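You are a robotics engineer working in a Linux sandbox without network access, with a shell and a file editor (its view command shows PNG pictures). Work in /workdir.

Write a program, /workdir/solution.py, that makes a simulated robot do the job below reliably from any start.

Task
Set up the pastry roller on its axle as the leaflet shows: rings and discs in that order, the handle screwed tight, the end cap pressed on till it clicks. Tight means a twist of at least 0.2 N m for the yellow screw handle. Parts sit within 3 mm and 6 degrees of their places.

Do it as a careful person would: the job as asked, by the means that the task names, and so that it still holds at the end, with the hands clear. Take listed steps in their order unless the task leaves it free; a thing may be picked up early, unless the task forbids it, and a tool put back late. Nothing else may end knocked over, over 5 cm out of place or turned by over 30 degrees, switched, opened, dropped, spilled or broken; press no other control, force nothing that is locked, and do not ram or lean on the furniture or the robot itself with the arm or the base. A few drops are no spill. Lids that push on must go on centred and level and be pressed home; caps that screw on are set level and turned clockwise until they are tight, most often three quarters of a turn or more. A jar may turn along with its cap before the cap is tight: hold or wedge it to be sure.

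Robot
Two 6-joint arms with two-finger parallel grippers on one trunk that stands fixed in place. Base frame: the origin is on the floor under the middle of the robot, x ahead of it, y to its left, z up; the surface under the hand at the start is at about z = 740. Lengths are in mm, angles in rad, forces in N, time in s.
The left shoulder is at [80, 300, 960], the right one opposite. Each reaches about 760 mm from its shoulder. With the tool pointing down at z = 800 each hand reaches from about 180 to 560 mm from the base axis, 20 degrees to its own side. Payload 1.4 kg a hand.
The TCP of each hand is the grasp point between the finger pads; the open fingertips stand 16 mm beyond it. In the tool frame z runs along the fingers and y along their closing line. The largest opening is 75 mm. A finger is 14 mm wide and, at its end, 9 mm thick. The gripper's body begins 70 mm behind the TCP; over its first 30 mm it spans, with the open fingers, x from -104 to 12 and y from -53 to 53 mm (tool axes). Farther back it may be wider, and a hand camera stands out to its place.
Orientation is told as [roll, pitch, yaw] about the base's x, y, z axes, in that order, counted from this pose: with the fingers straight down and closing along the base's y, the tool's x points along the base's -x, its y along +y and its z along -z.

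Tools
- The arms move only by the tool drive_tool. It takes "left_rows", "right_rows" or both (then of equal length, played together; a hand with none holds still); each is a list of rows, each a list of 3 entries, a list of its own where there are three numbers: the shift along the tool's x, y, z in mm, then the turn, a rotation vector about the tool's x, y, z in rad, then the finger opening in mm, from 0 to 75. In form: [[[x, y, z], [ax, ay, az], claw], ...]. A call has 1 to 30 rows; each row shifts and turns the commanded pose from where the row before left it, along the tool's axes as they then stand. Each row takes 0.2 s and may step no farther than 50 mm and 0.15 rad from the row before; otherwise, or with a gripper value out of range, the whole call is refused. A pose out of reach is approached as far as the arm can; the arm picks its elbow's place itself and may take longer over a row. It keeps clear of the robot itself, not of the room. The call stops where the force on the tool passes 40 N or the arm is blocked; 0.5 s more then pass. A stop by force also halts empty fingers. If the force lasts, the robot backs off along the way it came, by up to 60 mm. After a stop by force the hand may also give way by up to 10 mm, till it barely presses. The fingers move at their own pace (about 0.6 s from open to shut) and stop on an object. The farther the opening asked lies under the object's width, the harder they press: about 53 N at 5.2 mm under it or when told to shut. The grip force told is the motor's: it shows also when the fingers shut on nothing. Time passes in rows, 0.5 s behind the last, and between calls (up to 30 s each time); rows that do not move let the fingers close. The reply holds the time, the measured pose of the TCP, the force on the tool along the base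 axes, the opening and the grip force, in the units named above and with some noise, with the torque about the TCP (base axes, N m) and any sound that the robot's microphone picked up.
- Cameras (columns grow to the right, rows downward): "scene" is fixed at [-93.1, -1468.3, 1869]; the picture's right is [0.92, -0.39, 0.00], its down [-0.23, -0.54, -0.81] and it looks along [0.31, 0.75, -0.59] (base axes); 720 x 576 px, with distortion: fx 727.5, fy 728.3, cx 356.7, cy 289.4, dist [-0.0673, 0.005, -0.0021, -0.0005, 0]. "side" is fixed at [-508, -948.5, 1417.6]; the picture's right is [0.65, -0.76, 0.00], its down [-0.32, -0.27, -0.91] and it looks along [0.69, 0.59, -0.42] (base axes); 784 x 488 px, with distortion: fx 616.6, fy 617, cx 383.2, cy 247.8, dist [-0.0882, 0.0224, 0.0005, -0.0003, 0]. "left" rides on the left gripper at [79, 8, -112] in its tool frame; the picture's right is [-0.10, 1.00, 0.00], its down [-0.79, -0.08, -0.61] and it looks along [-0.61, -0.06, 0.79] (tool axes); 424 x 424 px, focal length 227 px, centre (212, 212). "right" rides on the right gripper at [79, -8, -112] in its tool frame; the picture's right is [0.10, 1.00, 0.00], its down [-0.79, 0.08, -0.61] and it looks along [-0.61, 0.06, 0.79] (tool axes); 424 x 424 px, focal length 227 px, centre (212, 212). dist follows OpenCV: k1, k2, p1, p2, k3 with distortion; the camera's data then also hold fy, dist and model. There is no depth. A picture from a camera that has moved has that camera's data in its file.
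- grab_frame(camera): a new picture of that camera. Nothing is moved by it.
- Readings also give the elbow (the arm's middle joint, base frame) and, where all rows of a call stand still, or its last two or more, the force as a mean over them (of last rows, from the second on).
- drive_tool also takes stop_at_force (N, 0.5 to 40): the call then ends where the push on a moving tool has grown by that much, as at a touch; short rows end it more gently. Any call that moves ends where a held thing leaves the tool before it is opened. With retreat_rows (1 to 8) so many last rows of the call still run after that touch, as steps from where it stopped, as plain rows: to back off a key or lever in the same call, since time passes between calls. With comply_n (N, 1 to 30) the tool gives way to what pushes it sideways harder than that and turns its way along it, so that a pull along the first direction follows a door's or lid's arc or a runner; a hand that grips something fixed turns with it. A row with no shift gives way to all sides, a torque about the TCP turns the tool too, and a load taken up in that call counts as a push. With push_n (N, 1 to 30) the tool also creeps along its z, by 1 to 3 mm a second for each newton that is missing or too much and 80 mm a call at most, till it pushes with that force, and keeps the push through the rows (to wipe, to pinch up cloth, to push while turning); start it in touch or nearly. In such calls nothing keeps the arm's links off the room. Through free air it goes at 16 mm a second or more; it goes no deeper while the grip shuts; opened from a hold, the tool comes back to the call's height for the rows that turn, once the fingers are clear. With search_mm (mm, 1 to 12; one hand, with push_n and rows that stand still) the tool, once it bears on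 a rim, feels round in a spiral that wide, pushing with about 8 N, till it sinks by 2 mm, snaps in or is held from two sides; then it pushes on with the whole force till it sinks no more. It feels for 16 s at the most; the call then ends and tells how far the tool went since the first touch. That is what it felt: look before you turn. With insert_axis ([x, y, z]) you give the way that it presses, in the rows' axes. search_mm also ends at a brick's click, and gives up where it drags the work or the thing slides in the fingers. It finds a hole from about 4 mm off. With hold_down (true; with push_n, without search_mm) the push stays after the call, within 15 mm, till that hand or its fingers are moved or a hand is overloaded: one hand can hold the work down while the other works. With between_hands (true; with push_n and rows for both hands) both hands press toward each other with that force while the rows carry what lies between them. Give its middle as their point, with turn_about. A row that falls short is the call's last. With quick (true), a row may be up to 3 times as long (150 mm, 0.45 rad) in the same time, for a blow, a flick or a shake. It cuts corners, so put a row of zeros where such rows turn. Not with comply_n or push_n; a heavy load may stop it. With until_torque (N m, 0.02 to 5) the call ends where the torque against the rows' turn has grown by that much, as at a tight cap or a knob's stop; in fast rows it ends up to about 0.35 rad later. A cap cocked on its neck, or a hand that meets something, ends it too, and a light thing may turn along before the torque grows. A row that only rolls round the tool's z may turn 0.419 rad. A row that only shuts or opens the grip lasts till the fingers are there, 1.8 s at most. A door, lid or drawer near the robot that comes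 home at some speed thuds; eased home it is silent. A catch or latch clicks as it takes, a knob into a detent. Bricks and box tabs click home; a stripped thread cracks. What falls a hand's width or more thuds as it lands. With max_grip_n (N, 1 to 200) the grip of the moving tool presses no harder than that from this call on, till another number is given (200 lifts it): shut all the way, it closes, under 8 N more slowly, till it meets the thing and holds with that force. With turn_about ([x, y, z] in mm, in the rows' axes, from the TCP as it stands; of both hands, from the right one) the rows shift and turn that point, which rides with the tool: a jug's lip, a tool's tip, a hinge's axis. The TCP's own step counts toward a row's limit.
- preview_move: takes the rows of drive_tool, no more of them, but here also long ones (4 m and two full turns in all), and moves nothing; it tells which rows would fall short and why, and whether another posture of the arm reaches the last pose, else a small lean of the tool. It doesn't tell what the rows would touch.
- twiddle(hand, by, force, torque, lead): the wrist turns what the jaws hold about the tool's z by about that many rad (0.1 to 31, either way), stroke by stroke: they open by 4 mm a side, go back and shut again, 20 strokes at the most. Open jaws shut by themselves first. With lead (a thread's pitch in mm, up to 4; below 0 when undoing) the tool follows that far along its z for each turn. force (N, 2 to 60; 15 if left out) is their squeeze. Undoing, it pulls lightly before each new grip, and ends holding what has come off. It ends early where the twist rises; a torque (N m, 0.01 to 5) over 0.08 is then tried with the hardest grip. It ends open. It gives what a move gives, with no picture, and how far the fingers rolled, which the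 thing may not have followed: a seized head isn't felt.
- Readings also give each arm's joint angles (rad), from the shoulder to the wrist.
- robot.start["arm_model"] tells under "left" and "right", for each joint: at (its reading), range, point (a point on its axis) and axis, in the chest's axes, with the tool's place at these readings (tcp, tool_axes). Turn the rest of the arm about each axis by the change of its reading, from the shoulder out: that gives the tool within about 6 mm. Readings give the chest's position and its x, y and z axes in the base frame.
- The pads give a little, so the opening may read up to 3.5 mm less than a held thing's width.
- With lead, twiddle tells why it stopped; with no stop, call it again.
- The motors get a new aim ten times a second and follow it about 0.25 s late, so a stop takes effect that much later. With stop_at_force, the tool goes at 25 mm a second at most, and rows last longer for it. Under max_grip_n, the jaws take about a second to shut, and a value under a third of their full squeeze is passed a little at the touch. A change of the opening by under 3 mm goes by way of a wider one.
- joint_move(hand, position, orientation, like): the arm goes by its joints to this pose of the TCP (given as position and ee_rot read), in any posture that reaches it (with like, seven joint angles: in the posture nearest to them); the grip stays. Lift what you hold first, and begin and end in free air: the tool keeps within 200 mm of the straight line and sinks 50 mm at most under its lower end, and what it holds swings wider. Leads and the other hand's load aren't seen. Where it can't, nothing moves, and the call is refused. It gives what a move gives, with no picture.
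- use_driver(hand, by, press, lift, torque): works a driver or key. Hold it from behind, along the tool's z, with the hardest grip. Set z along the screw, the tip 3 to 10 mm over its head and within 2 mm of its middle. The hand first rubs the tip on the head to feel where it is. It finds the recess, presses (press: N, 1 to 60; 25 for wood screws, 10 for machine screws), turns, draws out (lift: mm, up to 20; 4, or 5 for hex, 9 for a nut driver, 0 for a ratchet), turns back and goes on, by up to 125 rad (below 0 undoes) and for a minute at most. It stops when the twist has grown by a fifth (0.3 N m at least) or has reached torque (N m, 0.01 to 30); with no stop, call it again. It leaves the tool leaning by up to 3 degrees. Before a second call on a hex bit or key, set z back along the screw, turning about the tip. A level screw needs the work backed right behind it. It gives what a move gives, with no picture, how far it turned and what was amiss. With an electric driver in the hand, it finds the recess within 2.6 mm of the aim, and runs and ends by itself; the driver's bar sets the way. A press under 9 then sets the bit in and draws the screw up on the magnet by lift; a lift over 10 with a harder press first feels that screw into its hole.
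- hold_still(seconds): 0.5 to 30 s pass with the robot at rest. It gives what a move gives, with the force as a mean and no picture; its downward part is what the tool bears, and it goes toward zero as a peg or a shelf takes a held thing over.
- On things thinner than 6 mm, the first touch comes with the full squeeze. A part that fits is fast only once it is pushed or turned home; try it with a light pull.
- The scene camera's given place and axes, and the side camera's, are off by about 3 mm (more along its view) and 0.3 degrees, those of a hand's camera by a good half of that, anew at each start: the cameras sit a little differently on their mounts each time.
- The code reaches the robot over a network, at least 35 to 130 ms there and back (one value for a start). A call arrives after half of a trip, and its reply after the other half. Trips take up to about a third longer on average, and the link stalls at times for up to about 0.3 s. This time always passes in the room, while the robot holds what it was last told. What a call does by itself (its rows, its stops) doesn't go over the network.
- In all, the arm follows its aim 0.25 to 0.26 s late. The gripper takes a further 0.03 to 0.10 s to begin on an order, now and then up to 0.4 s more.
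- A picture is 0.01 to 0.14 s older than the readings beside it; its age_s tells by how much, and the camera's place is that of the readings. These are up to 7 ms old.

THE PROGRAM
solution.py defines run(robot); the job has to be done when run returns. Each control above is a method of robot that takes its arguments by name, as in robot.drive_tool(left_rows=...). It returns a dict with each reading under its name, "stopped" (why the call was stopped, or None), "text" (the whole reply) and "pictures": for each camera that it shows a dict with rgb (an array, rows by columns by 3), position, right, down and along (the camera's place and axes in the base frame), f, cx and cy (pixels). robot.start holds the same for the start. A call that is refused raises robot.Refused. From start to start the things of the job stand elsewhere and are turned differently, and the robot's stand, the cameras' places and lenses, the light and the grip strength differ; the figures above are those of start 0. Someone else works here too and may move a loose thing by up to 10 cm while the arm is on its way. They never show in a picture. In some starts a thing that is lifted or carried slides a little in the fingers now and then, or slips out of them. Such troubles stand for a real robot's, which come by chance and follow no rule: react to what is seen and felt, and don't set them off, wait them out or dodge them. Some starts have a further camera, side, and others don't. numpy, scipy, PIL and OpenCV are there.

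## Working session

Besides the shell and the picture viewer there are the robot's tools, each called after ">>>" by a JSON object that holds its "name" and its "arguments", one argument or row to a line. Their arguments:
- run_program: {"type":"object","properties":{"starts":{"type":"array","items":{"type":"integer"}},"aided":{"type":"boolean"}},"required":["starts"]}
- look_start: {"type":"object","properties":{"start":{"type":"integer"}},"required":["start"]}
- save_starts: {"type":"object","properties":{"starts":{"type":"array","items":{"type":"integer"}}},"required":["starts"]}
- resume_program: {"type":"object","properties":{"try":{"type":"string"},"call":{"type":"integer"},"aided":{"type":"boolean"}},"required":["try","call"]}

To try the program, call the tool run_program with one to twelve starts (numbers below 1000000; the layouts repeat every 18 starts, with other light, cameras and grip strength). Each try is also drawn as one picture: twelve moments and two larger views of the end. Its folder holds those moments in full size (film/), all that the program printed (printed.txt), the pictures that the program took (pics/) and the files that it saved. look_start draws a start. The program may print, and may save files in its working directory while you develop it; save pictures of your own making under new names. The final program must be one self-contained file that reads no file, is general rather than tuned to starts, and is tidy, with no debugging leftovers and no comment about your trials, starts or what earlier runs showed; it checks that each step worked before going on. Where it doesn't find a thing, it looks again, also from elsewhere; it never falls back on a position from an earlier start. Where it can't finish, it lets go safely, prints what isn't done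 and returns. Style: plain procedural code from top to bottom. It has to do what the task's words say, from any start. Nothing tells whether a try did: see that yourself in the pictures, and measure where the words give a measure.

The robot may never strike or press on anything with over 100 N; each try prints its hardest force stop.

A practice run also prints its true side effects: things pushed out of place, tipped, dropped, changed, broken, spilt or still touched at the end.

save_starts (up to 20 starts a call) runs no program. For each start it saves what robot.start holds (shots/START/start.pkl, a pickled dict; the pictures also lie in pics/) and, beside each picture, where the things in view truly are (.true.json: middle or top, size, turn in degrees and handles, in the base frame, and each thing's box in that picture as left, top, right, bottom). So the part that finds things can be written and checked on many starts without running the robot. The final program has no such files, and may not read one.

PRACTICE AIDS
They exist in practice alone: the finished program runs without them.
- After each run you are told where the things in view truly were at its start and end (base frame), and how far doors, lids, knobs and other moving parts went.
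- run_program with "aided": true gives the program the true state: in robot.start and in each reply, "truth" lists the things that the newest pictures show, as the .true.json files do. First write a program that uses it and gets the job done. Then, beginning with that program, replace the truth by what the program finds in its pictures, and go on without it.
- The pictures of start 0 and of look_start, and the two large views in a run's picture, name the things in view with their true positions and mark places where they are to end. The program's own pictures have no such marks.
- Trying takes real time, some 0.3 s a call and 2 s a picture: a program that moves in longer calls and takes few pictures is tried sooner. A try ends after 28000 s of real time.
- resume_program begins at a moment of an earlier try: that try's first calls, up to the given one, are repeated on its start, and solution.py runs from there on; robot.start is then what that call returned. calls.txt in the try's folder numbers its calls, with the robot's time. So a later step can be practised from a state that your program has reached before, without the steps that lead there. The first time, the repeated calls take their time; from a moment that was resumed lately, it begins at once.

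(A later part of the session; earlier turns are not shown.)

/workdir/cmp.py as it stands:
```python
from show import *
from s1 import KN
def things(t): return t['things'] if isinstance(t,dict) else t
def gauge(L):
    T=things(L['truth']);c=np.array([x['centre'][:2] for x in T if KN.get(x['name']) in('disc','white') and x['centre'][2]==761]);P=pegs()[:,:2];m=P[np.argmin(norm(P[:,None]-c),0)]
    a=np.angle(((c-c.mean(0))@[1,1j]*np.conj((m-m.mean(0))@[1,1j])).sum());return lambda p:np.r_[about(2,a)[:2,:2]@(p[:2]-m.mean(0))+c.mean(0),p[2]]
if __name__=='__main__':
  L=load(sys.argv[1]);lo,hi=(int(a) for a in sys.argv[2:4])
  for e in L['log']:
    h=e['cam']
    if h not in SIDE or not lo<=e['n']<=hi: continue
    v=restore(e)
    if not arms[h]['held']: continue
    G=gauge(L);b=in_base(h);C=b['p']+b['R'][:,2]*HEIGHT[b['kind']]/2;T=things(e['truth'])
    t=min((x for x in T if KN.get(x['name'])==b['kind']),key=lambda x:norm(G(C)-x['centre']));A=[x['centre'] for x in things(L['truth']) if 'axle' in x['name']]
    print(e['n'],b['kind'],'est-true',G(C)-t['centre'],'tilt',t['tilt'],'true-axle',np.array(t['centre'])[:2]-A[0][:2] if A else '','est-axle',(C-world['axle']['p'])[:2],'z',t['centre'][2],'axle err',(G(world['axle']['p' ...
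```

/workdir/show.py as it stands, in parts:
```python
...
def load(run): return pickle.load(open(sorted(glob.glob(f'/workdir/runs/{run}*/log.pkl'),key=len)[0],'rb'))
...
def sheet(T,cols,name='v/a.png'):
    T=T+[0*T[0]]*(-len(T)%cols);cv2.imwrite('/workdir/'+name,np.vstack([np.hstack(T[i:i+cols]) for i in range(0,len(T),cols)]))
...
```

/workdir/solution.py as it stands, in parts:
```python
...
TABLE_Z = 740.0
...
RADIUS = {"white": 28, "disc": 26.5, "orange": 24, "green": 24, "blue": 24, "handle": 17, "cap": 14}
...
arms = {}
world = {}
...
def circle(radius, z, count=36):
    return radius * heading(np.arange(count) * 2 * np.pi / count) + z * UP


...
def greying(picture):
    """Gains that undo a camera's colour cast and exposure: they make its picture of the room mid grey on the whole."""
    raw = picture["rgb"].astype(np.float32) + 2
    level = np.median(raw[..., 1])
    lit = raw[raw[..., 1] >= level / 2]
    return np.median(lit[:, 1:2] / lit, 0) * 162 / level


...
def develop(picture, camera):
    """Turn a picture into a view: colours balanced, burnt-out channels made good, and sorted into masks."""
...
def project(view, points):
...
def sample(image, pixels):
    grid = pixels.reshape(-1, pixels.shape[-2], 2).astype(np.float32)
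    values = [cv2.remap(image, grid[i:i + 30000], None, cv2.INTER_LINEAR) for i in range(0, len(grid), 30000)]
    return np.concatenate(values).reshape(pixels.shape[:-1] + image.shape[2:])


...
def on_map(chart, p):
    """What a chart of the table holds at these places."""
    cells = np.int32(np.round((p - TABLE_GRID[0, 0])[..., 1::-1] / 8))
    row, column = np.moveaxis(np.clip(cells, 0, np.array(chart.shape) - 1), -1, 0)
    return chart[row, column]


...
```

```bash
cd /workdir && python3 - <<'EOF'
import cv2,numpy as np
D='runs/042_start182/pics/'
ims=[cv2.resize(cv2.imread(D+n+'_right.png'),(636,636)) for n in ('093','102','104')]
cv2.imwrite('v/a.png',np.hstack(ims))
EOF
cat runs/042_start182/printed.txt; cat src/b_motion.py
```

```text
Not finished: the orange ring is not to be found. Still to go on: orange ring, fluted disc, green ring, fluted disc, blue ring, fluted disc, white guide ring, screw handle, end cap.

# ---------------------------------------------------------------- moving

FRICTION_LAG = np.array([3.4, 11, 7, 6, 6.5, 6]) / 1000
STIFFNESS = np.array([80, 90, 80, 40, 12, 12]) * 1000.0


def meet_arm(start, hand):
    """Set up an arm's state from the first readings."""
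    roll, pitch, yaw = start[hand + "_ee_rot"]
    R, picture = about(2, yaw) @ about(1, pitch) @ about(0, roll) @ DOWN, start["pictures"][hand]
    q = np.delete(start[hand + "_joint angles"], 2)
    mount = (picture["position"] - np.array(start[hand + "_position"])) @ R, R.T @ axes_of(picture)
    arms[hand] = {"q": q, "aim": q, "lag": np.zeros(6), "bias": np.zeros(6), "play": 0.0, "errors": AS_READ,
                  "claw": 75.0, "width": start[hand + "_width"], "held": None, "sightings": [],
                  "failed grasps": [], "told": mount, "camera": mount}


def note(hand, reply, path=None):
    """Take in the readings after a move that went along this path of joint angles."""
    arm, q = arms[hand], np.delete(reply[hand + "_joint angles"], 2)
    swings = [q[0]] if path is None else path[:, 0] + np.linspace(1, 0, len(path), False)[::-1] * (q[0] - path[-1, 0])
    for step in np.diff([arm["q"][0], *swings]):
        arm["play"] = np.clip(arm["play"] + step / USUAL_PLAY, -1, 1)
    arm.update(q=q, width=reply[hand + "_width"], force=np.array(reply[hand + "_wrist_force"]),
               torque=np.array(reply[hand + "_ft_torque"]))
    world["heard"] += reply["text"].partition("heard:")[2].partition("\n")[0]


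def lead(hand, path, push):
    """Aims for these joint angles that lead by the joints' friction, and by what presses the hand down with push."""
    arm, aims = arms[hand], []
    for step, q in zip(np.diff([arm["q"], *path], axis=0), path):
        arm["lag"] = arm["lag"] + (np.sign(step) * FRICTION_LAG - arm["lag"]) * (1 - np.exp(-abs(step) / 0.0015))
        heights = forward(hand, q + 0.001 * np.eye(7, 6), AS_READ)[0][:, 2] * 1000
        aims.append(q + arm["bias"] + arm["lag"] - push * (heights[:6] - heights[6]) / STIFFNESS)
    p, R, _ = forward(hand, np.array([arm["aim"], aims[0]]), AS_READ)
    extra = int(max(norm(p[1] - p[0]) / 40, norm(rotation_vector(R[0].T @ R[1])) / 0.135))
    return np.vstack([np.linspace(arm["aim"], aims[0], extra + 1, endpoint=False), aims])


def drive(robot, hand, aims, path=None, **options):
    """Send the arm through these aims, of which the first is its present one. True unless it met something."""
    arm, bend = arms[hand], arms[hand]["q"][2]
    p, R, _ = forward(hand, np.array(aims), AS_READ)
    rows = [[((p[i + 1] - p[i]) @ R[i]).tolist(), rotation_vector(R[i].T @ R[i + 1]).tolist(), float(arm["claw"])]
            for i in range(len(aims) - 1)]
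    reply = robot.drive_tool(**{hand + "_rows": rows}, **options)
    note(hand, reply, None if reply["stopped"] else path)
    arm["aim"], fell_short = aims[-1], "out of reach" in reply["text"]
    if reply["stopped"] or fell_short:
        arm.update(aim=arm["q"], lag=np.zeros(6), bias=np.zeros(6))
    if fell_short:
        with suppress(robot.Refused):  # an absolute move makes the robot's aim known again
            robot.joint_move(hand=hand, position=list(reply[hand + "_position"]),
                             orientation=list(reply[hand + "_ee_rot"]), like=list(reply[hand + "_joint angles"]))
    if min(bend, arm["q"][2]) < 0.55 and abs(bend - arm["q"][2]) > 0.1:
        note(hand, robot.hold_still(seconds=3))  # a nearly straight arm is slow to come to rest
    return not reply["stopped"] and "leant" not in reply["text"]


def follow(robot, hand, path, push=None, **options):
    """Drive through these joint angles, one row each. True unless the arm was stopped.

    A push tells that the hand is in touch with something. In free air the arm's sag is learnt from where it ends.
    """
    arm = arms[hand]
    for first in range(0, len(path), 26):
        stretch = path[first:first + 26]
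        if not drive(robot, hand, lead(hand, stretch, push or 0), stretch, **options):
            return False
    if push is None:
        miss = path[-1] - arm["q"]
        arm["bias"] = arm["bias"] + 0.6 * miss / max(1, abs(miss).max() / 0.02)
    return True


def eased(hand, first, last):
    """Joint angles from one posture to another, starting and ending gently."""
    p, R, _ = forward(hand, np.linspace(first, last, 9), AS_READ)
    turn = max(norm(rotation_vector(R[i].T @ R[i + 1])) for i in range(8))
    count = int(8 * max(norm(np.diff(p, axis=0)).max() / 26, turn / 0.075)) + 2
    return first + (last - first) * (0.5 - 0.5 * np.cos(np.arange(1, count + 1) * np.pi / count))[:, None]


def trace(robot, hand, places, axes, **options):
    """Move the TCP through these poses, one row each."""
    arm = arms[hand]
    path = inverse(hand, places, axes, arm["errors"])
    play, link = arm["play"], link_angles(arm["q"], arm["play"], arm["errors"])[0]
    for q in path:
        play, link = np.clip(play + (q[0] - link) / 0.0006, -1, 1), q[0]
        q[0] += play * (USUAL_PLAY + arm["errors"][PLAY])
    return follow(robot, hand, path, **options)


def glide(robot, hand, p, R, step=12.0, **options):
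    """Move the TCP in a straight line."""
    p0, R0 = tool_pose(hand)
    turn = rotation_vector(R @ R0.T)
    count = int(max(norm(p - p0) / step, norm(turn) / 0.06)) + 1
    shares = np.arange(1, count + 1) / count
    axes = np.array([rotation(share * turn) @ R0 for share in shares])
    return trace(robot, hand, p0 + shares[:, None] * (p - p0), axes, **options)


def settle(robot, hand, p, R, across=1.0, upright=1.2):
    """Correct for the joints' friction until the TCP rests at this pose. False if something keeps it from there."""
    sag, corrected = arms[hand]["bias"], np.zeros(3)
    for _ in range(8):
        miss = tool_pose(hand)[0] - p
        say("   settle", miss)  #D
        corrected += miss
        if (norm(miss[:2]) < across and abs(miss[2]) < upright) or norm(corrected) > 38:
            break
        if not glide(robot, hand, p, R):
            return False
    arrived = norm(tool_pose(hand)[0] - p) < 4.5
    if not arrived:
        arms[hand]["bias"] = sag  # what holds the hand back is not the arm's sag
    return arrived


def relax(robot, hand):
    """Stop pressing: bring the aim back to where the hand is."""
    follow(robot, hand, np.array([arms[hand]["q"]] * 2), push=0)


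def set_claw(robot, hand, opening, force=200):
    arms[hand]["claw"] = opening
    drive(robot, hand, [arms[hand]["aim"]] * 3, max_grip_n=force)


# ---------------------------------------------------------------- keeping clear

SHELF = np.array([[-70, -425, 790], [162, 425, 860]])
MAST = np.array([-46, 0])


def hand_balls(hand, opening):
    """The gripper and its camera as balls (x, y, z, radius) in the tool frame; the first 16 are the fingertips."""
    rows = [(11.5, -2.5, 2.5, 9, 2), (4, -9, 2, 10, 3), (-5, -20, 1, 13, 3), (-18, -38, 1, 17, 4),
            (-33, -60, 0.5, 21, 5), (-48, -84, 0, 25, 6), (-64, -93, 0, 26, 6)]
    balls = [[x, side * (opening + thick) / 2, z, thick / 2 + 0.5]
             for z, low, high, thick, count in rows for x in np.linspace(low, high, count) for side in (-1, 1)]
    balls += [[x, y, -87, 18] for x in np.linspace(-88, -4, 4) for y in np.linspace(-38, 38, 4)]
    balls += [[-44, 0, z, 33] for z in (-120, -150)] + [[x, 8 * SIDE[hand], -112, 11] for x in (15, 40)]
    return np.array(balls + [[79, 8 * SIDE[hand], -112, 20]], float)


def arm_balls(hand, q, opening, held=None):
    """Centres and radii of balls that cover the hand, what it holds, the wrist and the forearm."""
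    p, R, (elbow, wrist, centre, motor) = forward(hand, q, arms[hand]["errors"])
    balls = hand_balls(hand, opening)
    if held:
        rim = RADIUS[held["kind"]] - 8
        points = held["p"] + drum(rim, 6, max(6, HEIGHT[held["kind"]] - 6), 6) @ held["R"].T
        balls = np.vstack([balls, np.c_[points, np.full(len(points), 8)]])
    across = 14 * heading(np.pi / 2 - SIDE[hand] * q[..., 0])
    links = [wrist + share * (elbow - wrist) + side * across for share in (0, 0.13, 0.27, 0.45) for side in (-1, 1)]
    links += [centre, motor, (centre + wrist) / 2, wrist + 0.65 * (elbow - wrist)]
    links += [corner + side * across for side in (-1.8, 1.8)
              for corner in (wrist + 0.45 * (centre - wrist), wrist + 0.1 * (elbow - wrist) - 25 * UP)]
    centres = np.concatenate([p[..., None, :] + balls[:, :3] @ np.swapaxes(R, -1, -2), np.stack(links, -2)], -2)
    return centres, np.r_[balls[:, 3], [35] * 8, [38] * 4, [26] * 4]


def posts(skip=None):
    """What stands on the table as upright cylinders: x, y, radius, top."""
    found = [[*part["p"][:2], RADIUS[part["kind"]], part["p"][2] + HEIGHT[part["kind"]] + 25 * norm(part["R"][:2, 2])]
             for part in world["parts"] + world["stack"] if part is not skip]
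    found += [[*peg[:2], 12, peg[2] + 7] for peg in pegs()]
    if "axle" in world:
        x, y, z = world["axle"]["p"]
        found += [[x, y, 26, z + 45], [x, y, 17, z + AXLE_SEAT], [x, y, 6, z + AXLE_TIP]]
    else:
        found += [[*world["board"]["p"][:2], 400, TABLE_Z + AXLE_TIP]]
    return np.array(found)


def outside(excess):
    return norm(np.maximum(excess, 0)) + np.minimum(excess.max(-1), 0)


def clearance(hand, q, opening, held=None, skip=None, floor=TABLE_Z, slack=0.05):
    """Least room between the arm in these postures and all else; far below zero where a joint is near its limit."""
    reachable = ((q > JOINT_LOW + slack) & (q < JOINT_HIGH - slack)).all(-1) & (q[..., 2] > 0.4 + slack)
    result = np.full(reachable.shape, -99.0)
    q = q[reachable]
    centres, radii = arm_balls(hand, q, opening, held)
    height = centres[..., 2]
    fingertips = np.arange(len(radii)) < 16
    room = height - floor + 20 * fingertips * (floor == TABLE_Z)
    room = np.minimum(room, np.hypot(on_map(world["from clutter"], centres), np.maximum(height - TABLE_Z - 45, 0))
                      + 99 * fingertips)
    as_read = centres + (forward(hand, q, AS_READ)[0] - forward(hand, q, arms[hand]["errors"])[0])[:, None]
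    for points in (centres, as_read):
        room = np.minimum(room, outside(np.maximum(SHELF[0] - points, points - SHELF[1])) - 7)
    room = np.minimum(room, norm(centres[..., :2] - MAST) - 90)
    on_board = abs((centres - world["board"]["p"]) @ world["board"]["R"]) - [BOARD_HALF, BOARD_HALF, BOARD_TOP]
    room = np.minimum(room, outside(on_board) + 10 * (on_board[..., :2].max(-1) < 0) * fingertips)
    room = np.minimum(room, np.maximum(before_leaflet(centres), height - TABLE_Z - 270))
    if "axle" in world:
        room = np.minimum(room, outside(abs(from_stand(centres)) - PLATE - 1))
    room = np.minimum(room, norm(abs(centres[..., :2]) - [60, 300]) - 66 + np.maximum(height - 1010, 0))
    for x, y, radius, top in posts(skip):
        aside, above = np.hypot(centres[..., 0] - x, centres[..., 1] - y) - radius, height - top
        room = np.minimum(room, np.hypot(np.maximum(aside, 0), np.maximum(above, 0)))
    other = "left" if hand == "right" else "right"
    if other != world["at work"]:  # else it is parked before this arm moves
        for point in forward(other, arms[other]["q"], AS_READ)[2]:
            room = np.minimum(room, norm(centres - point) - 110)
    result[reachable] = (room - radii).min(-1)
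    return result


def overstretch(q):
    """A penalty for postures in which the arm is so straight that it sags."""
    return 30 * np.maximum(0.9 - q[..., 2], 0)


def usual_margin(hand):
    return 22 if len(arms[hand]["sightings"]) > 2 else 50


def find_way(hand, goal, margin):
    """The shortest way to a posture, by up to two detours, that keeps this margin: a list of legs, or None."""
    arm = arms[hand]

    def room(q, slack=-1.0):
        return clearance(hand, q, max(arm["width"], arm["claw"]), arm["held"], floor=TABLE_Z + 1, slack=slack)

    def length(first, last):
        return norm((last - first) * [450, 400, 350, 150, 120, 80])

    def passable(first, last):
        way = np.linspace(first, last, int(length(first, last) / min(14, margin)) + 2)
        needed = np.min([0 * way[:, 0] + margin] + [free - 3 + 0.12 * length(q, way) for q, free in ends], 0)
        return (room(way) >= needed).all()

    def detours(q):
        p, R, _ = forward(hand, q, arm["errors"])
        shifts = np.array([[-back, aside, up] for up in (0, 40, 90, 160, 240) for back in (0, 50, 110, 180, 260)
                           for aside in (0, -70, 70)])[1:] @ about(2, -SIDE[hand] * q[0]).T
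        options = inverse(hand, p + shifts, np.array([R] * len(shifts)), arm["errors"])
        return [q] + [option for option in options[room(options, 0.0) > margin] if passable(q, option)]

    ends = [(q, room(q[None])[0]) for q in (arm["q"], goal)]
    if passable(arm["q"], goal):
        return [(arm["q"], goal)]
    arrivals = detours(goal)
    ways = [[arm["q"], a, b, goal] for a in detours(arm["q"]) for b in arrivals]
    for way in sorted(ways, key=lambda way: sum(map(length, way, way[1:])))[:400]:
        if passable(way[1], way[2]):
            return [(first, last) for first, last in zip(way, way[1:]) if first is not last]
    return None


def travel(robot, hand, goal):
    """Go to a posture, keeping clear of everything. False if there is no way or the move was stopped."""
    for margin in usual_margin(hand) * np.array([1, 0.55, 0.25]):
        legs = find_way(hand, goal, margin)
        if legs:
            say("  travel", hand, len(legs), margin, forward(hand, goal, arms[hand]["errors"])[0])  #D
            path = np.vstack([eased(hand, *leg) for leg in legs] + [goal] * 3)
            return follow(robot, hand, path) and abs(arms[hand]["q"] - goal).max() < 0.15
    say("  NO WAY", hand, arms[hand]["q"], goal, forward(hand, goal, arms[hand]["errors"])[0])  #D
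    return False


def park(robot, hand):
    """Swing an arm out to its own side, clear of the work and of the fixed cameras' view."""
    yaw = 0.8 * SIDE[hand]
    p = np.array([60, 300 * SIDE[hand], 1070]) + 220 * heading(np.float64(yaw))
    return travel(robot, hand, inverse(hand, p, attitude(yaw, 0.35), AS_READ))
```

View /workdir/v/a.png

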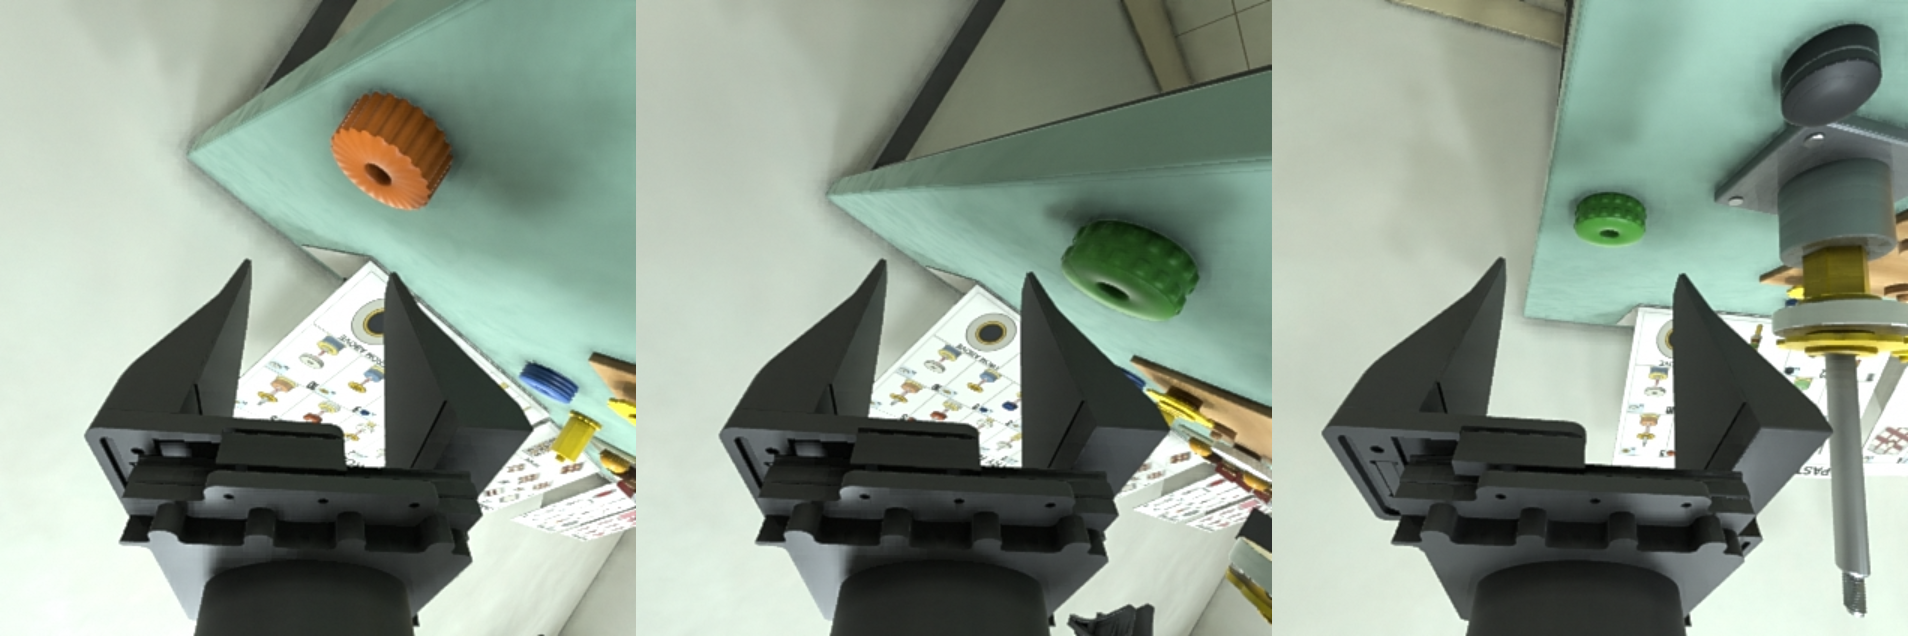

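```bash
cd /workdir && cat src/d_survey.py; cat show.py; cat build.py
```

```text
# ---------------------------------------------------------------- finding things

def in_workspace(p):
    reach = np.minimum(*(norm(p[..., :2] - [60, 300 * side]) for side in SIDE.values()))
    inside = (p[..., 0] > 120) & (reach < 800)
    return inside & (before_leaflet(p) > 0) if "leaflet" in world else inside


def before_leaflet(p):
    """How far a point lies in front of the leaning leaflet, or beside it."""
    foot, toward, half_width = world["leaflet"]
    aside = abs((p - foot) @ np.cross(UP, toward)) - half_width
    return np.maximum(0.87 * ((foot - p) @ toward + LEAFLET_LEAN * (p[..., 2] - TABLE_Z)), aside)


def open_mask(view, colour, known):
    """A colour's mask without the pixels that the fingers or known things account for."""
    hidden = np.zeros(view["image"].shape[:2], np.uint8)
    for points in view["in_front"] + [points for thing in known for _, points in pieces(thing)]:
        if ((points - view["p"]) @ view["R"][:, 2]).min() > 5:
            paint(hidden, view, points, 1)
    return view["masks"][colour] * (1 - cv2.dilate(hidden, np.ones((3, 3), np.uint8)))


def spot(view, kind, z, known=(), R=np.eye(3)):
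    """Places at height z where a patch has this kind's colour, size and shape: (score, place), best first."""
    colour = SHAPES[kind][0][0]
    body = np.vstack([points for c, points in SHAPES[kind] if c == colour])
    body = body[::max(1, len(body) // 40)] @ R.T
    middle = (body.min(0) + body.max(0)) / 2
    mask, ground = open_mask(view, colour, known), np.maximum(view["masks"]["table"], view["masks"]["wood"])
    pixels = np.argwhere(mask > 0)[:, ::-1].astype(float)
    if not len(pixels):
        return []
    cells = np.round((back_project(view, pixels, z + middle[2]) - middle) / 3) @ [1, 1j, 0]
    places = np.unique(cells)
    places = np.c_[3 * places.real, 3 * places.imag, np.full(len(places), z)]
    places = places[in_workspace(places)]
    if len(places):
        places = places[sample(ground, project(view, places[:, None] + middle + circle(42, 0, 10))).mean(1) > 0.15]
    if not len(places):
        return []
    corners = project(view, places[:, None] + body)
    rim = np.take_along_axis(corners, np.argmax(corners @ circle(1, 0, 16)[:, :2].T, 1)[..., None], 1)
    centre = (rim.min(1, keepdims=True) + rim.max(1, keepdims=True)) / 2
    spokes = rim - centre
    inner = np.concatenate([centre + share * spokes for share in (0.6, 0.8)], 1)
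    outer = centre + spokes * (1.2 + 1.5 / (norm(spokes)[..., None] + 0.1))
    score = sample(mask, inner).mean(1) * (1 - sample(mask, outer).mean(1)) * (norm(spokes).mean(1) > 3)
    if kind == "axle":
        score *= sample(view["masks"]["grey"], project(view, places[:, None] + circle(30, 10, 12))).mean(1)
    else:
        score *= np.minimum(1, sample(ground, outer).mean(1) / 0.5)
    found = []
    while score.max() > 0.3 and len(found) < 8:
        best = np.argmax(score)
        found.append((score[best], places[best]))
        score[norm(places - places[best]) < 36] = 0
    return found


def find_board(view):
    """The peg board as the best square of wood and parts on the table: (score, thing)."""
    grid = np.stack(np.meshgrid(np.arange(0, 900, 4.0), np.arange(-800, 800, 4.0), TABLE_Z + BOARD_TOP), -1)[:, :, 0]
    pixels, masks = project(view, grid), view["masks"]
    plan = sample(masks["wood"] + 0.7 * (masks["yellow"] - masks["table"]), pixels)
    offsets = np.stack(np.meshgrid(*[np.arange(-200, 201, 4.0)] * 2, 0), -1)[:, :, 0]
    best = (0, None)
    for yaw in np.arange(0, np.pi / 2, 0.04):
        edge = abs(offsets @ about(2, yaw)).max(-1)
        inner, outer = edge < BOARD_HALF, (edge >= BOARD_HALF) & (edge < BOARD_HALF + 20)
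        score = cv2.filter2D(plan, -1, np.float32(inner / inner.sum() - 0.6 * outer / outer.sum()))
        score *= in_workspace(grid)
        k = np.unravel_index(np.argmax(score), score.shape)
        if score[k] > best[0]:
            best = (score[k], new_thing("board", grid[k] - BOARD_TOP * UP, yaw))
    return best


def foot_line(origin, yaw, distance, span):
    """Points along the foot of a leaflet that lies this far toward yaw, the way toward it and the way up its face."""
    along, across = heading(yaw)[..., None, :], heading(yaw + np.pi / 2)[..., None, :]
    return origin + distance[..., None, None] * along + span[:, None] * across, along, LEAFLET_LEAN * along + UP


def find_leaflet(view):
    """The leaflet behind the board, roughly: the middle of its foot, the heading toward it, and its half width."""
    yaw, distance = np.meshgrid(np.arange(-1.6, 1.61, 0.035), np.arange(170, 460, 5.0))
    foot, along, slope = foot_line(world["board"]["p"], yaw, distance, np.linspace(-130, 130, 27))
    grey = view["image"].mean(-1)
    inked = np.float32(cv2.morphologyEx(grey, cv2.MORPH_BLACKHAT, np.ones((9, 9), np.uint8)) > 35)
    face = np.concatenate([project(view, foot + height * slope) for height in range(30, 200, 20)], -2)
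    score = (sample(view["masks"]["table"], project(view, foot - 12 * along)).mean(-1)
             * sample(view["masks"]["grey"], project(view, foot + 10 * slope)).mean(-1)
             * sample(view["masks"]["grey"], face).mean(-1) * np.minimum(1, 8 * sample(inked, face).mean(-1)))
    k = np.unravel_index(np.argmax(score), score.shape)
    return foot[k].mean(0), along[k][0], 1000.0


def refine_leaflet(views):
    """Set the leaflet's foot on the line where the views show the table meeting paper, up to where bare table shows."""
    middle, toward, _ = world["leaflet"]
    yaw, distance = np.meshgrid(np.arctan2(toward[1], toward[0]) + np.arange(-0.3, 0.31, 0.015), np.arange(-45, 46, 3))
    foot, along, slope = foot_line(middle, yaw, distance, np.arange(-600, 601, 15))
    meeting = sum(sample(view["masks"]["table"], project(view, foot - gap * along))
                  * sample(view["masks"]["grey"], project(view, foot + gap * slope))
                  for view in views for gap in (4, 8, 14))
    k = np.unravel_index(np.argmax(meeting[..., 25:56].sum(-1)), yaw.shape)
    bare = on_map(world["bare"], foot[k] + 20 * along[k])
    paper = np.flatnonzero(np.convolve((meeting[k] > 0.5) & ~bare, np.ones(3), "same") > 2)
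    if len(paper) > 10:
        first, last = foot[k][paper[[0, -1]]]
        world["leaflet"] = (first + last) / 2, along[k][0], norm(last - first) / 2 + 45


def pegs():
    board = world["board"]
    grid = np.array([[i * PEG_PITCH, j * PEG_PITCH, PEG_SEAT] for i in (-1, 0, 1) for j in (-1, 0, 1)])
    return board["p"] + grid @ board["R"].T


def beyond_board(p):
    """How far a place lies outside the board's edge; below zero on it."""
    return abs((p - world["board"]["p"]) @ world["board"]["R"])[..., :2].max(-1) - BOARD_HALF


def from_stand(p):
    """A place in the axes of the plate under the axle."""
    return (p - world["axle"]["p"]) @ world["axle"]["plate"]


def ground_at(p):
    return TABLE_Z + BOARD_TOP * (beyond_board(p) < 0)


TABLE_GRID = np.stack(np.meshgrid(np.arange(-200, 1000, 8.0), np.arange(-900, 900, 8.0), TABLE_Z), -1)[:, :, 0]


def mark_bare(view):
    """Note where a view shows the bare table. All else, but for the job's own things, counts as clutter."""
    world["bare"] |= sample(open_mask(view, "table", []), project(view, TABLE_GRID)) > 0.9
    world["bare"] |= beyond_board(TABLE_GRID) < 20
    for part in world["parts"]:
        world["bare"] |= norm((TABLE_GRID - part["p"])[..., :2]) < RADIUS[part["kind"]] + 20
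    if "axle" in world:
        world["bare"] |= (abs(from_stand(TABLE_GRID)) < PLATE + 20).all(-1)
    bare = cv2.morphologyEx(np.uint8(world["bare"]), cv2.MORPH_CLOSE, np.ones((3, 3), np.uint8))
    core = cv2.findNonZero(cv2.erode(bare, np.ones((5, 5), np.uint8)))
    clutter = cv2.fillConvexPoly(np.zeros_like(bare), cv2.convexHull(core), 1) > bare
    world["from clutter"] = 8 * cv2.distanceTransform(np.uint8(~clutter), cv2.DIST_L2, 3)


def on_map(chart, p):
    """What a chart of the table holds at these places."""
    cells = np.int32(np.round((p - TABLE_GRID[0, 0])[..., 1::-1] / 8))
    row, column = np.moveaxis(np.clip(cells, 0, np.array(chart.shape) - 1), -1, 0)
    return chart[row, column]


def fixtures():
    """The axle with all that is on it as one thing, in a list that is empty until the axle is found."""
    shape, top = SHAPES["axle"][:2], AXLE_SEAT
    for part in world["stack"]:
        shape += [(colour, points @ part["R"].T + top * UP) for colour, points in SHAPES[part["kind"]]]
        top += HEIGHT[part["kind"]]
    shape += [(colour, np.maximum(points, [-99, -99, top])) for colour, points in SHAPES["axle"][2:]
              if points[:, 2].max() > top]
    return [{**world["axle"], "shape": shape}] if "axle" in world else []


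def rests_level(kind, p):
    """Whether a part at this place has a peg's seat, the board or the table under it."""
    from_peg = norm((pegs() - p)[:, :2]).min()
    if p[2] == TABLE_Z + PEG_SEAT:
        return kind in ORDER and from_peg < 9
    return p[2] == ground_at(p) and (from_peg - 12 if p[2] > TABLE_Z else beyond_board(p)) > RADIUS[kind] - 5


def can_lean(part):
    """Whether a part leans no more than it can, and has a peg, an edge or another part to lean on."""
    p = part["p"]
    gaps = [abs(beyond_board(p)), norm((pegs() - p)[:, :2]).min() - 12]
    gaps += [outside(abs(from_stand(p)[:2]) - PLATE[:2])] if "axle" in world else []
    gaps += [gap - RADIUS[other["kind"]] for other in world["parts"] if (gap := norm((other["p"] - p)[:2])) > 12]
    return part["R"][2, 2] > 0.78 and min(gaps) < RADIUS[part["kind"]] + 4


def examine(view, guess, others):
    """Fit a part to a view: level on what lies under it or, where that fits clearly worse, leaning."""
    kind, half = guess["kind"], HEIGHT[guess["kind"]] / 2
    rough, coloured = fit_thing(view, guess, [8, 8, 5, 0.15, 0.15, 0.12], others)
    free = fit_closely(view, rough, [4, 4, 4, 0.1, 0.1, 0.1], others, (4, 3, 2, 2))
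    fits = [{**free, "score": free["score"] - (0.12 if can_lean(free) else 0.45), "level": False}]
    for z in (TABLE_Z, TABLE_Z + BOARD_TOP, TABLE_Z + PEG_SEAT):
        p = back_project(view, project(view, free["p"] + half * free["R"][:, 2])[None], z + half)[0]
        p[2] = z
        if rests_level(kind, p):
            level = new_thing(kind, p, np.arctan2(free["R"][1, 0], free["R"][0, 0]))
            fits.append({**fit_closely(view, level, [4, 4, 0, 0, 0, 0.1], others, (4, 3, 2, 2)), "level": True})
    best = max(fits, key=lambda fit: fit["score"])
    best["dbg"] = np.array([coloured] + [f["score"] for f in fits])  #D
    return {**best, "score": min(best["score"], coloured + 0.25)}


def candidates(view, kinds):
    """Rough places where a view shows something like a part of these kinds, best first."""
    found = [{**new_thing(kind, p), "score": score}
             for kind in kinds for score, p in spot(view, kind, TABLE_Z + BOARD_TOP, fixtures())]
    return sorted(found, key=lambda thing: -thing["score"])


def in_plain_sight(view, thing):
    """Whether a view shows nearly all of a thing's outline, large enough to judge it."""
    points = thing["p"] + drum(RADIUS[thing["kind"]], 0, HEIGHT[thing["kind"]], 8) @ thing["R"].T
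    if norm(thing["p"] - view["p"]) > 2.2 * view["f"][0] or not in_picture(view, project(view, points)).all():
        return False
    hidden = np.zeros(view["image"].shape[:2], np.uint8)
    for front in view["in_front"]:
        paint(hidden, view, front, 255)
    return sample(hidden, project(view, points)).mean() < 20


def has_gone(view, part):
    """Whether a view shows the bare table or board where a part was."""
    kind = part["kind"]
    middle = part["p"] + drum(0.6 * RADIUS[kind], 0.3 * HEIGHT[kind], 0.7 * HEIGHT[kind], 8) @ part["R"].T
    ground = view["masks"]["table"] + view["masks"]["wood"]
    return in_plain_sight(view, part) and sample(ground, project(view, middle)).mean() > 0.8


def update_parts(view):
    """Bring the list of loose parts in line with a hand camera's view."""
    seen = []
    for guess in candidates(view, set(world["wanted"])):
        sight = view["p"] - guess["p"]
        steepness = sight[2] / norm(sight)
        if in_plain_sight(view, guess) and steepness > 0.3 and all(norm(p["p"] - guess["p"]) > 20 for p in seen):
            part = examine(view, guess, fixtures())
            if part["score"] > 0.72:
                seen.append({**part, "score": part["score"] - norm(sight) / 2000 - 0.25 * (1 - steepness)})
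    world["parts"] = [part for part in world["parts"] if not has_gone(view, part)]
    for part in world["parts"]:
        part["score"] *= 0.85 if in_plain_sight(view, part) else 1
    kept = []
    for part in sorted(seen + world["parts"], key=lambda part: -part["score"]):
        room = sum(other["kind"] == part["kind"] for other in kept) < world["wanted"].count(part["kind"])
        if room and all(norm((other["p"] - part["p"])[:2]) > 25 for other in kept):
            kept.append(part)
    world["parts"] = kept
    mark_bare(view)
# show.py run n1,n2,.. [x0,y0,x1,y1] [scale] [cols] [raw]
from core import *
import pickle,sys,glob
def load(run): return pickle.load(open(sorted(glob.glob(f'/workdir/runs/{run}*/log.pkl'),key=len)[0],'rb'))
def restore(e):
    a,w=pickle.loads(e['state']);arms.clear();arms.update(a);world.clear();world.update({'tints':{},**w});world['leaflet']=(*world['leaflet'],1000.)[:3];world.get('axle',{}).setdefault('plate',np.eye(3));[arms[h].setdefault('failed grasps',[]) for h in arms]
    class R:
        def grab_frame(s,camera): return {'pictures':{camera:e['picture']}}
    return photograph(R(),e['cam']) if e['cam'] in SIDE else develop(e['picture'],e['cam'])
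def tile(e,v,things,box,sc,label=''):
    x0,y0,x1,y1=box;im=cv2.resize(e['picture']['rgb'][y0:y1,x0:x1,::-1],None,fx=sc,fy=sc,interpolation=cv2.INTER_CUBIC)
    for P,n in (visible_outlines({**v,"in_front":[]},things,[]).values() if things else []):
        for u in (project(v,P)-[x0,y0]+.5)*sc: cv2.circle(im,(int(u[0]),int(u[1])),1 if sc>2.5 else 0,(255,0,255),-1)
    cv2.putText(im,str(e['n'])+label,(3,14),0,.5,(0,0,255),2);return im
def sheet(T,cols,name='v/a.png'):
    T=T+[0*T[0]]*(-len(T)%cols);cv2.imwrite('/workdir/'+name,np.vstack([np.hstack(T[i:i+cols]) for i in range(0,len(T),cols)]))
if __name__=='__main__':
    L=load(sys.argv[1]);ns=list(map(int,sys.argv[2].split(',')));a=sys.argv[3:]+[None]*4
    box=list(map(int,a[0].split(','))) if a[0] else [0,0,424,300];sc=float(a[1] or 1);T=[]
    for e in L['log']:
        if e['n'] in ns:
            v=restore(e);h=e['cam'];th=[world['board']]+fixtures()+world['parts']
            if h in SIDE and arms[h]['held']: th.append(in_base(h))
            T.append(tile(e,v,[] if a[3] else th,box,sc))
    sheet(T,int(a[2] or 3))
import glob,sys,re
final='final' in sys.argv
parts=[''.join(l for l in open(f) if not (final and l.rstrip().endswith('#D'))).strip('\n') for f in sorted(glob.glob('/workdir/src/*.py'))]
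src='\n\n\n'.join(p for p in parts if p)+'\n'
open('/workdir/core.py','w').write(src)
if final: open('/workdir/solution.py','w').write(src.rstrip()+'\n')
else:
    tail=open('/workdir/devtail.py').read()
    if len(sys.argv)>1: tail+=open(sys.argv[1]).read()
    open('/workdir/solution.py','w').write(src+tail)
```

```bash
cd /workdir && grep -H "^ *[0-9]* *DRAG\|DRAG" runs/0[234]*/say.txt | cut -c1-190 | tail -50; cat devtail.py; sed -n 1,40p t66.py | head -60; grep -l plan_drag t*.py x*.py
```

```text
runs/020_start38/say.txt:DRAG right [719.94 -45.97 740.  ] [-29.39 -40.45   0.  ] [ 0.48  0.7  -0.52] -0.37063762088766855
runs/020_start41/say.txt:DRAG left [667.86 -41.44 740.  ] [-44.08  60.68   0.  ] [ 0.46 -0.66 -0.59] 0.23864973672275833
runs/020_start41/say.txt:DRAG left [667.51 -42.76 740.  ] [-44.08  60.68   0.  ] [ 0.46 -0.66 -0.59] 0.23864973672275833
runs/020_start43/say.txt:DRAG right [716.06 -41.43 740.  ] [-60.68  44.08   0.  ] [ 0.79  0.18 -0.59] -0.45598160322294007
runs/020_start43/say.txt:DRAG left [584.7  -75.19 740.  ] [17.63 24.27  0.  ] [ 0.39 -0.51 -0.76] 7.152253092420526e-17
runs/020_start43/say.txt:DRAG left [587.66 -74.7  740.  ] [ 9.27 28.53  0.  ] [ 0.31 -0.56 -0.76] 7.152253092420526e-17
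runs/021_start65/say.txt:DRAG left [700.22  20.88 740.  ] [-44.08  60.68   0.  ] [ 0.64 -0.4  -0.65] 0.22395779080357162
runs/022_start74/say.txt:DRAG right [722.26 -41.04 740.  ] [-23.18 -71.33   0.  ] [ 0.48  0.7  -0.52] -0.37063762088766855
runs/022_start76/say.txt:DRAG left [707.24 142.49 745.88] [-60.68  44.08   0.  ] [ 0.65 -0.27 -0.71] 7.807970039413027e-17
runs/022_start76/say.txt:DRAG left [668.33 559.12 744.07] [-40.45 -29.39   0.  ] [ 0.68  0.18 -0.71] 7.807970039413027e-17
runs/022_start76/say.txt:DRAG left [678.16 421.11 739.98] [  -0. -100.    0.] [ 0.41  0.57 -0.71] -0.10509676301242675
runs/022_start76/say.txt:DRAG left [713.   137.08 744.46] [-95.11  30.9    0.  ] [ 0.65 -0.39 -0.65] 8.41374262367275e-17
runs/022_start77/say.txt:DRAG right [663.65 -49.64 740.  ] [-29.39 -40.45   0.  ] [ 0.33  0.73 -0.59] -0.23864973672275813
runs/022_start79/say.txt:DRAG right [707.87 -28.13 740.  ] [-47.55 -15.45   0.  ] [ 0.8   0.08 -0.59] 8.965695967923119e-17
runs/025_start92/say.txt:DRAG right [713.13 -42.95 740.  ] [-23.18 -71.33   0.  ] [ 0.48  0.71 -0.52] -0.4811363811132395
runs/025_start95/say.txt:DRAG left [678.24 -45.11 740.  ] [-44.08  60.68   0.  ] [ 0.56 -0.58 -0.59] 0.23864973672275833
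runs/025_start95/say.txt:DRAG left [678.15 -44.53 740.  ] [-44.08  60.68   0.  ] [ 0.6  -0.46 -0.65] 0.22395779080357162
runs/025_start97/say.txt:DRAG right [713.51 -35.61 740.  ] [-71.33  23.18   0.  ] [ 0.79  0.19 -0.59] -0.23864973672275813
runs/028_start95/say.txt:DRAG left [678.79 -45.42 740.  ] [-44.08  60.68   0.  ] [ 0.56 -0.58 -0.59] 0.35125994046856124
runs/028_start95/say.txt:DRAG left [680.34 -45.04 740.  ] [-44.08  60.68   0.  ] [ 0.46 -0.66 -0.59] 0.23864973672275833
runs/028_start97/say.txt:DRAG right [714.   -36.49 740.  ] [-71.33  23.18   0.  ] [ 0.79  0.19 -0.59] -0.23864973672275813
runs/029_start128/say.txt:DRAG right [724.68 -49.96 740.  ] [-23.18 -71.33   0.  ] [ 0.49  0.7  -0.52] -0.37063762088766855
runs/029_start131/say.txt:DRAG left [674.45 -36.7  740.  ] [-44.08  60.68   0.  ] [ 0.47 -0.66 -0.59] 0.23864973672275833
runs/029_start131/say.txt:DRAG left [676.6  -38.97 740.  ] [-44.08  60.68   0.  ] [ 0.47 -0.66 -0.59] 0.23864973672275833
runs/029_start133/say.txt:DRAG right [715.3  -37.44 740.  ] [-47.55 -15.45   0.  ] [ 0.8   0.07 -0.59] 8.965695967923119e-17
runs/030_start146/say.txt:DRAG right [713.23 -39.26 740.  ] [-23.18 -71.33   0.  ] [ 0.47  0.71 -0.52] -0.4811363811132395
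runs/032_start149/say.txt:DRAG left [679.26 -49.29 740.  ] [-30.9   95.11   0.  ] [ 0.55 -0.59 -0.59] 0.35125994046856124
runs/032_start149/say.txt:DRAG left [681.11 -48.28 740.  ] [-44.08  60.68   0.  ] [ 0.46 -0.66 -0.59] 0.23864973672275833
runs/032_start151/say.txt:DRAG right [713.49 -37.54 740.  ] [-47.55 -15.45   0.  ] [ 0.8   0.07 -0.59] 8.965695967923119e-17
runs/040_start1010/say.txt:DRAG right [719.2  -38.92 740.  ] [-23.18 -71.33   0.  ] [ 0.48  0.71 -0.52] -0.37063762088766855
runs/040_start1013/say.txt:DRAG left [672.43 -42.97 740.  ] [-44.08  60.68   0.  ] [ 0.56 -0.59 -0.59] 0.23864973672275833
runs/040_start169/say.txt:DRAG right [713.43 -32.51 740.  ] [-47.55 -15.45   0.  ] [ 0.8   0.07 -0.59] 8.965695967923119e-17
runs/041_start1013/say.txt:DRAG left [669.03 -41.22 740.  ] [-44.08  60.68   0.  ] [ 0.46 -0.66 -0.59] 0.23864973672275833
runs/041_start1013/say.txt:DRAG left [670.98 -42.94 740.  ] [-44.08  60.68   0.  ] [ 0.46 -0.66 -0.59] 0.23864973672275833


import pickle as _pk, time as _time, traceback as _tb
_LOG=[];_CALLS=[];_STD=['clock','chest position','chest axes','truth']+[h+'_'+k for h in SIDE for k in ('position','ee_rot','wrist_force','ft_torque','width','gripper_force','joint angles','elbow')]
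class _Logged:
    def __init__(s,r): s.r=r;s.Refused=r.Refused;s.start=r.start;s.n=0
    def __getattr__(s,name):
        def call(**kw):
            r=getattr(s.r,name)(**kw);s.n+=1
            if name=='grab_frame':
                c=kw['camera'];say(' [%d] picture'%s.n,c)
                _LOG.append(dict(n=s.n,cam=c,picture=dict(r['pictures'][c]),truth=r.get('truth'),state=_pk.dumps((arms,world))))
            else:
                x=[l for l in r['text'].split('\n') if l and l.split(':')[0] not in _STD and 'joints allow' not in l and 'mean force' not in l]
                if x or r['stopped']: say(' [%d] NOTE'%s.n,x or r['stopped'])
            s.last=r;_CALLS.append((s.n,name,kw,r['text']))
            return r
        return call
def _wrap(body):
    def run(robot):
        SAY[0]=open('say.txt','w');t=_time.time();r=_Logged(robot)
        try: body(r)
        except Exception: say(_tb.format_exc());print(_tb.format_exc()[-400:])
        finally:
            _pk.dump(dict(log=_LOG,calls=_CALLS,truth=robot.start.get('truth'),state=(arms,world)),open('log.pkl','wb'));say('calls',r.n,'real',_time.time()-t,'cpu',_time.process_time())
    return run
def _save(name,robot): _pk.dump((arms,world),open('%s.pkl'%name,'wb'));say('SAVED',name,'at call',robot.n)
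def _load(name):
    a,w=_pk.load(open('/workdir/runs/%s.pkl'%name,'rb'));arms.clear();arms.update(a);world.clear();world.update({'heard':'',**w})
def _load_at(run,n):
    e=[e for e in _pk.load(open('/workdir/runs/%s/log.pkl'%run,'rb'))['log'] if e['n']==n][0]
    a,w=_pk.loads(e['state']);arms.clear();arms.update(a);world.clear();world.update(w)
if 'run' in globals(): run=_wrap(run)
from cmp import *
L=load(sys.argv[1]);n0=int(sys.argv[2]);ns=list(map(int,sys.argv[3:]))
e=[e for e in L['log'] if e['n']==n0][0];v=restore(e);h=e['cam']
print('axle',world['axle']['p'],'errors',arms[h]['errors'][:13].round(3).tolist())
for n,name,kw,text in L['calls']:
    if n in ns:
        q=np.delete(eval([l for l in text.split('\n') if l.startswith(h+'_joint angles')][0].split(':')[1]),2)
        C,r=arm_balls(h,q,48);P=posts()
        d=np.array([np.hypot(np.maximum(np.hypot(C[:,0]-x,C[:,1]-y)-R,0),np.maximum(C[:,2]-t,0))-r for x,y,R,t in P])
        i,j=np.unravel_index(d.argmin(),d.shape)
        p,R,pts=forward(h,q,arms[h]['errors'])
        print(n,q,'post',P[i],'ball',j-len(r),C[j],r[j],'d %.1f'%d.min(),'arm balls',d[:,-12:].min(0))
        print('    elbow',pts[0],'wrist',pts[1],'clear',clearance(h,q[None],48,None,world['parts'][0]))
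t12.py
t31.py
t36.py
```

```bash
cd /workdir && cat > t79.py <<'EOF'
from show import *
import json
from PIL import Image
def pic(f):
    d=json.load(open(f[:-4]+'.json'));d['rgb']=np.array(Image.open(f).convert('RGB'));return d
# ortho view of the scene camera with the bare map laid over
T=[]
for run in sys.argv[1:]:
    L=load(run);e=L['log'][0]
    a,w=pickle.loads([x for x in L['log'] if x['n']>85][0]['state']);arms.update(a);world.update(w)
    world.setdefault('greying',{e['cam']:greying(e['picture'])})
    v=develop(e['picture'],e['cam'])
    G=np.stack(np.meshgrid(np.arange(200,1000,2.),np.arange(-700,500,2.),TABLE_Z),-1)[:,:,0]
    im=np.uint8(sample(e['picture']['rgb'].astype(np.float32),project(v,G)))
    b=on_map(world['bare'],G);im[b]=0.7*im[b]+[76,0,0]
    for p in world['parts']: cv2.circle(im,tuple(np.int32((p['p'][:2]-[200,-700])/2)),int(RADIUS[p['kind']]/2),(0,0,255),1)
    T.append(np.ascontiguousarray(im[::-1,:,::-1]))
sheet(T,len(T))
EOF
python3 build.py >/dev/null; python3 t79.py 040_start1010 030_start146 029_start128 032_start151; cp final_041.py solution.py
```

```text
(no output)
```

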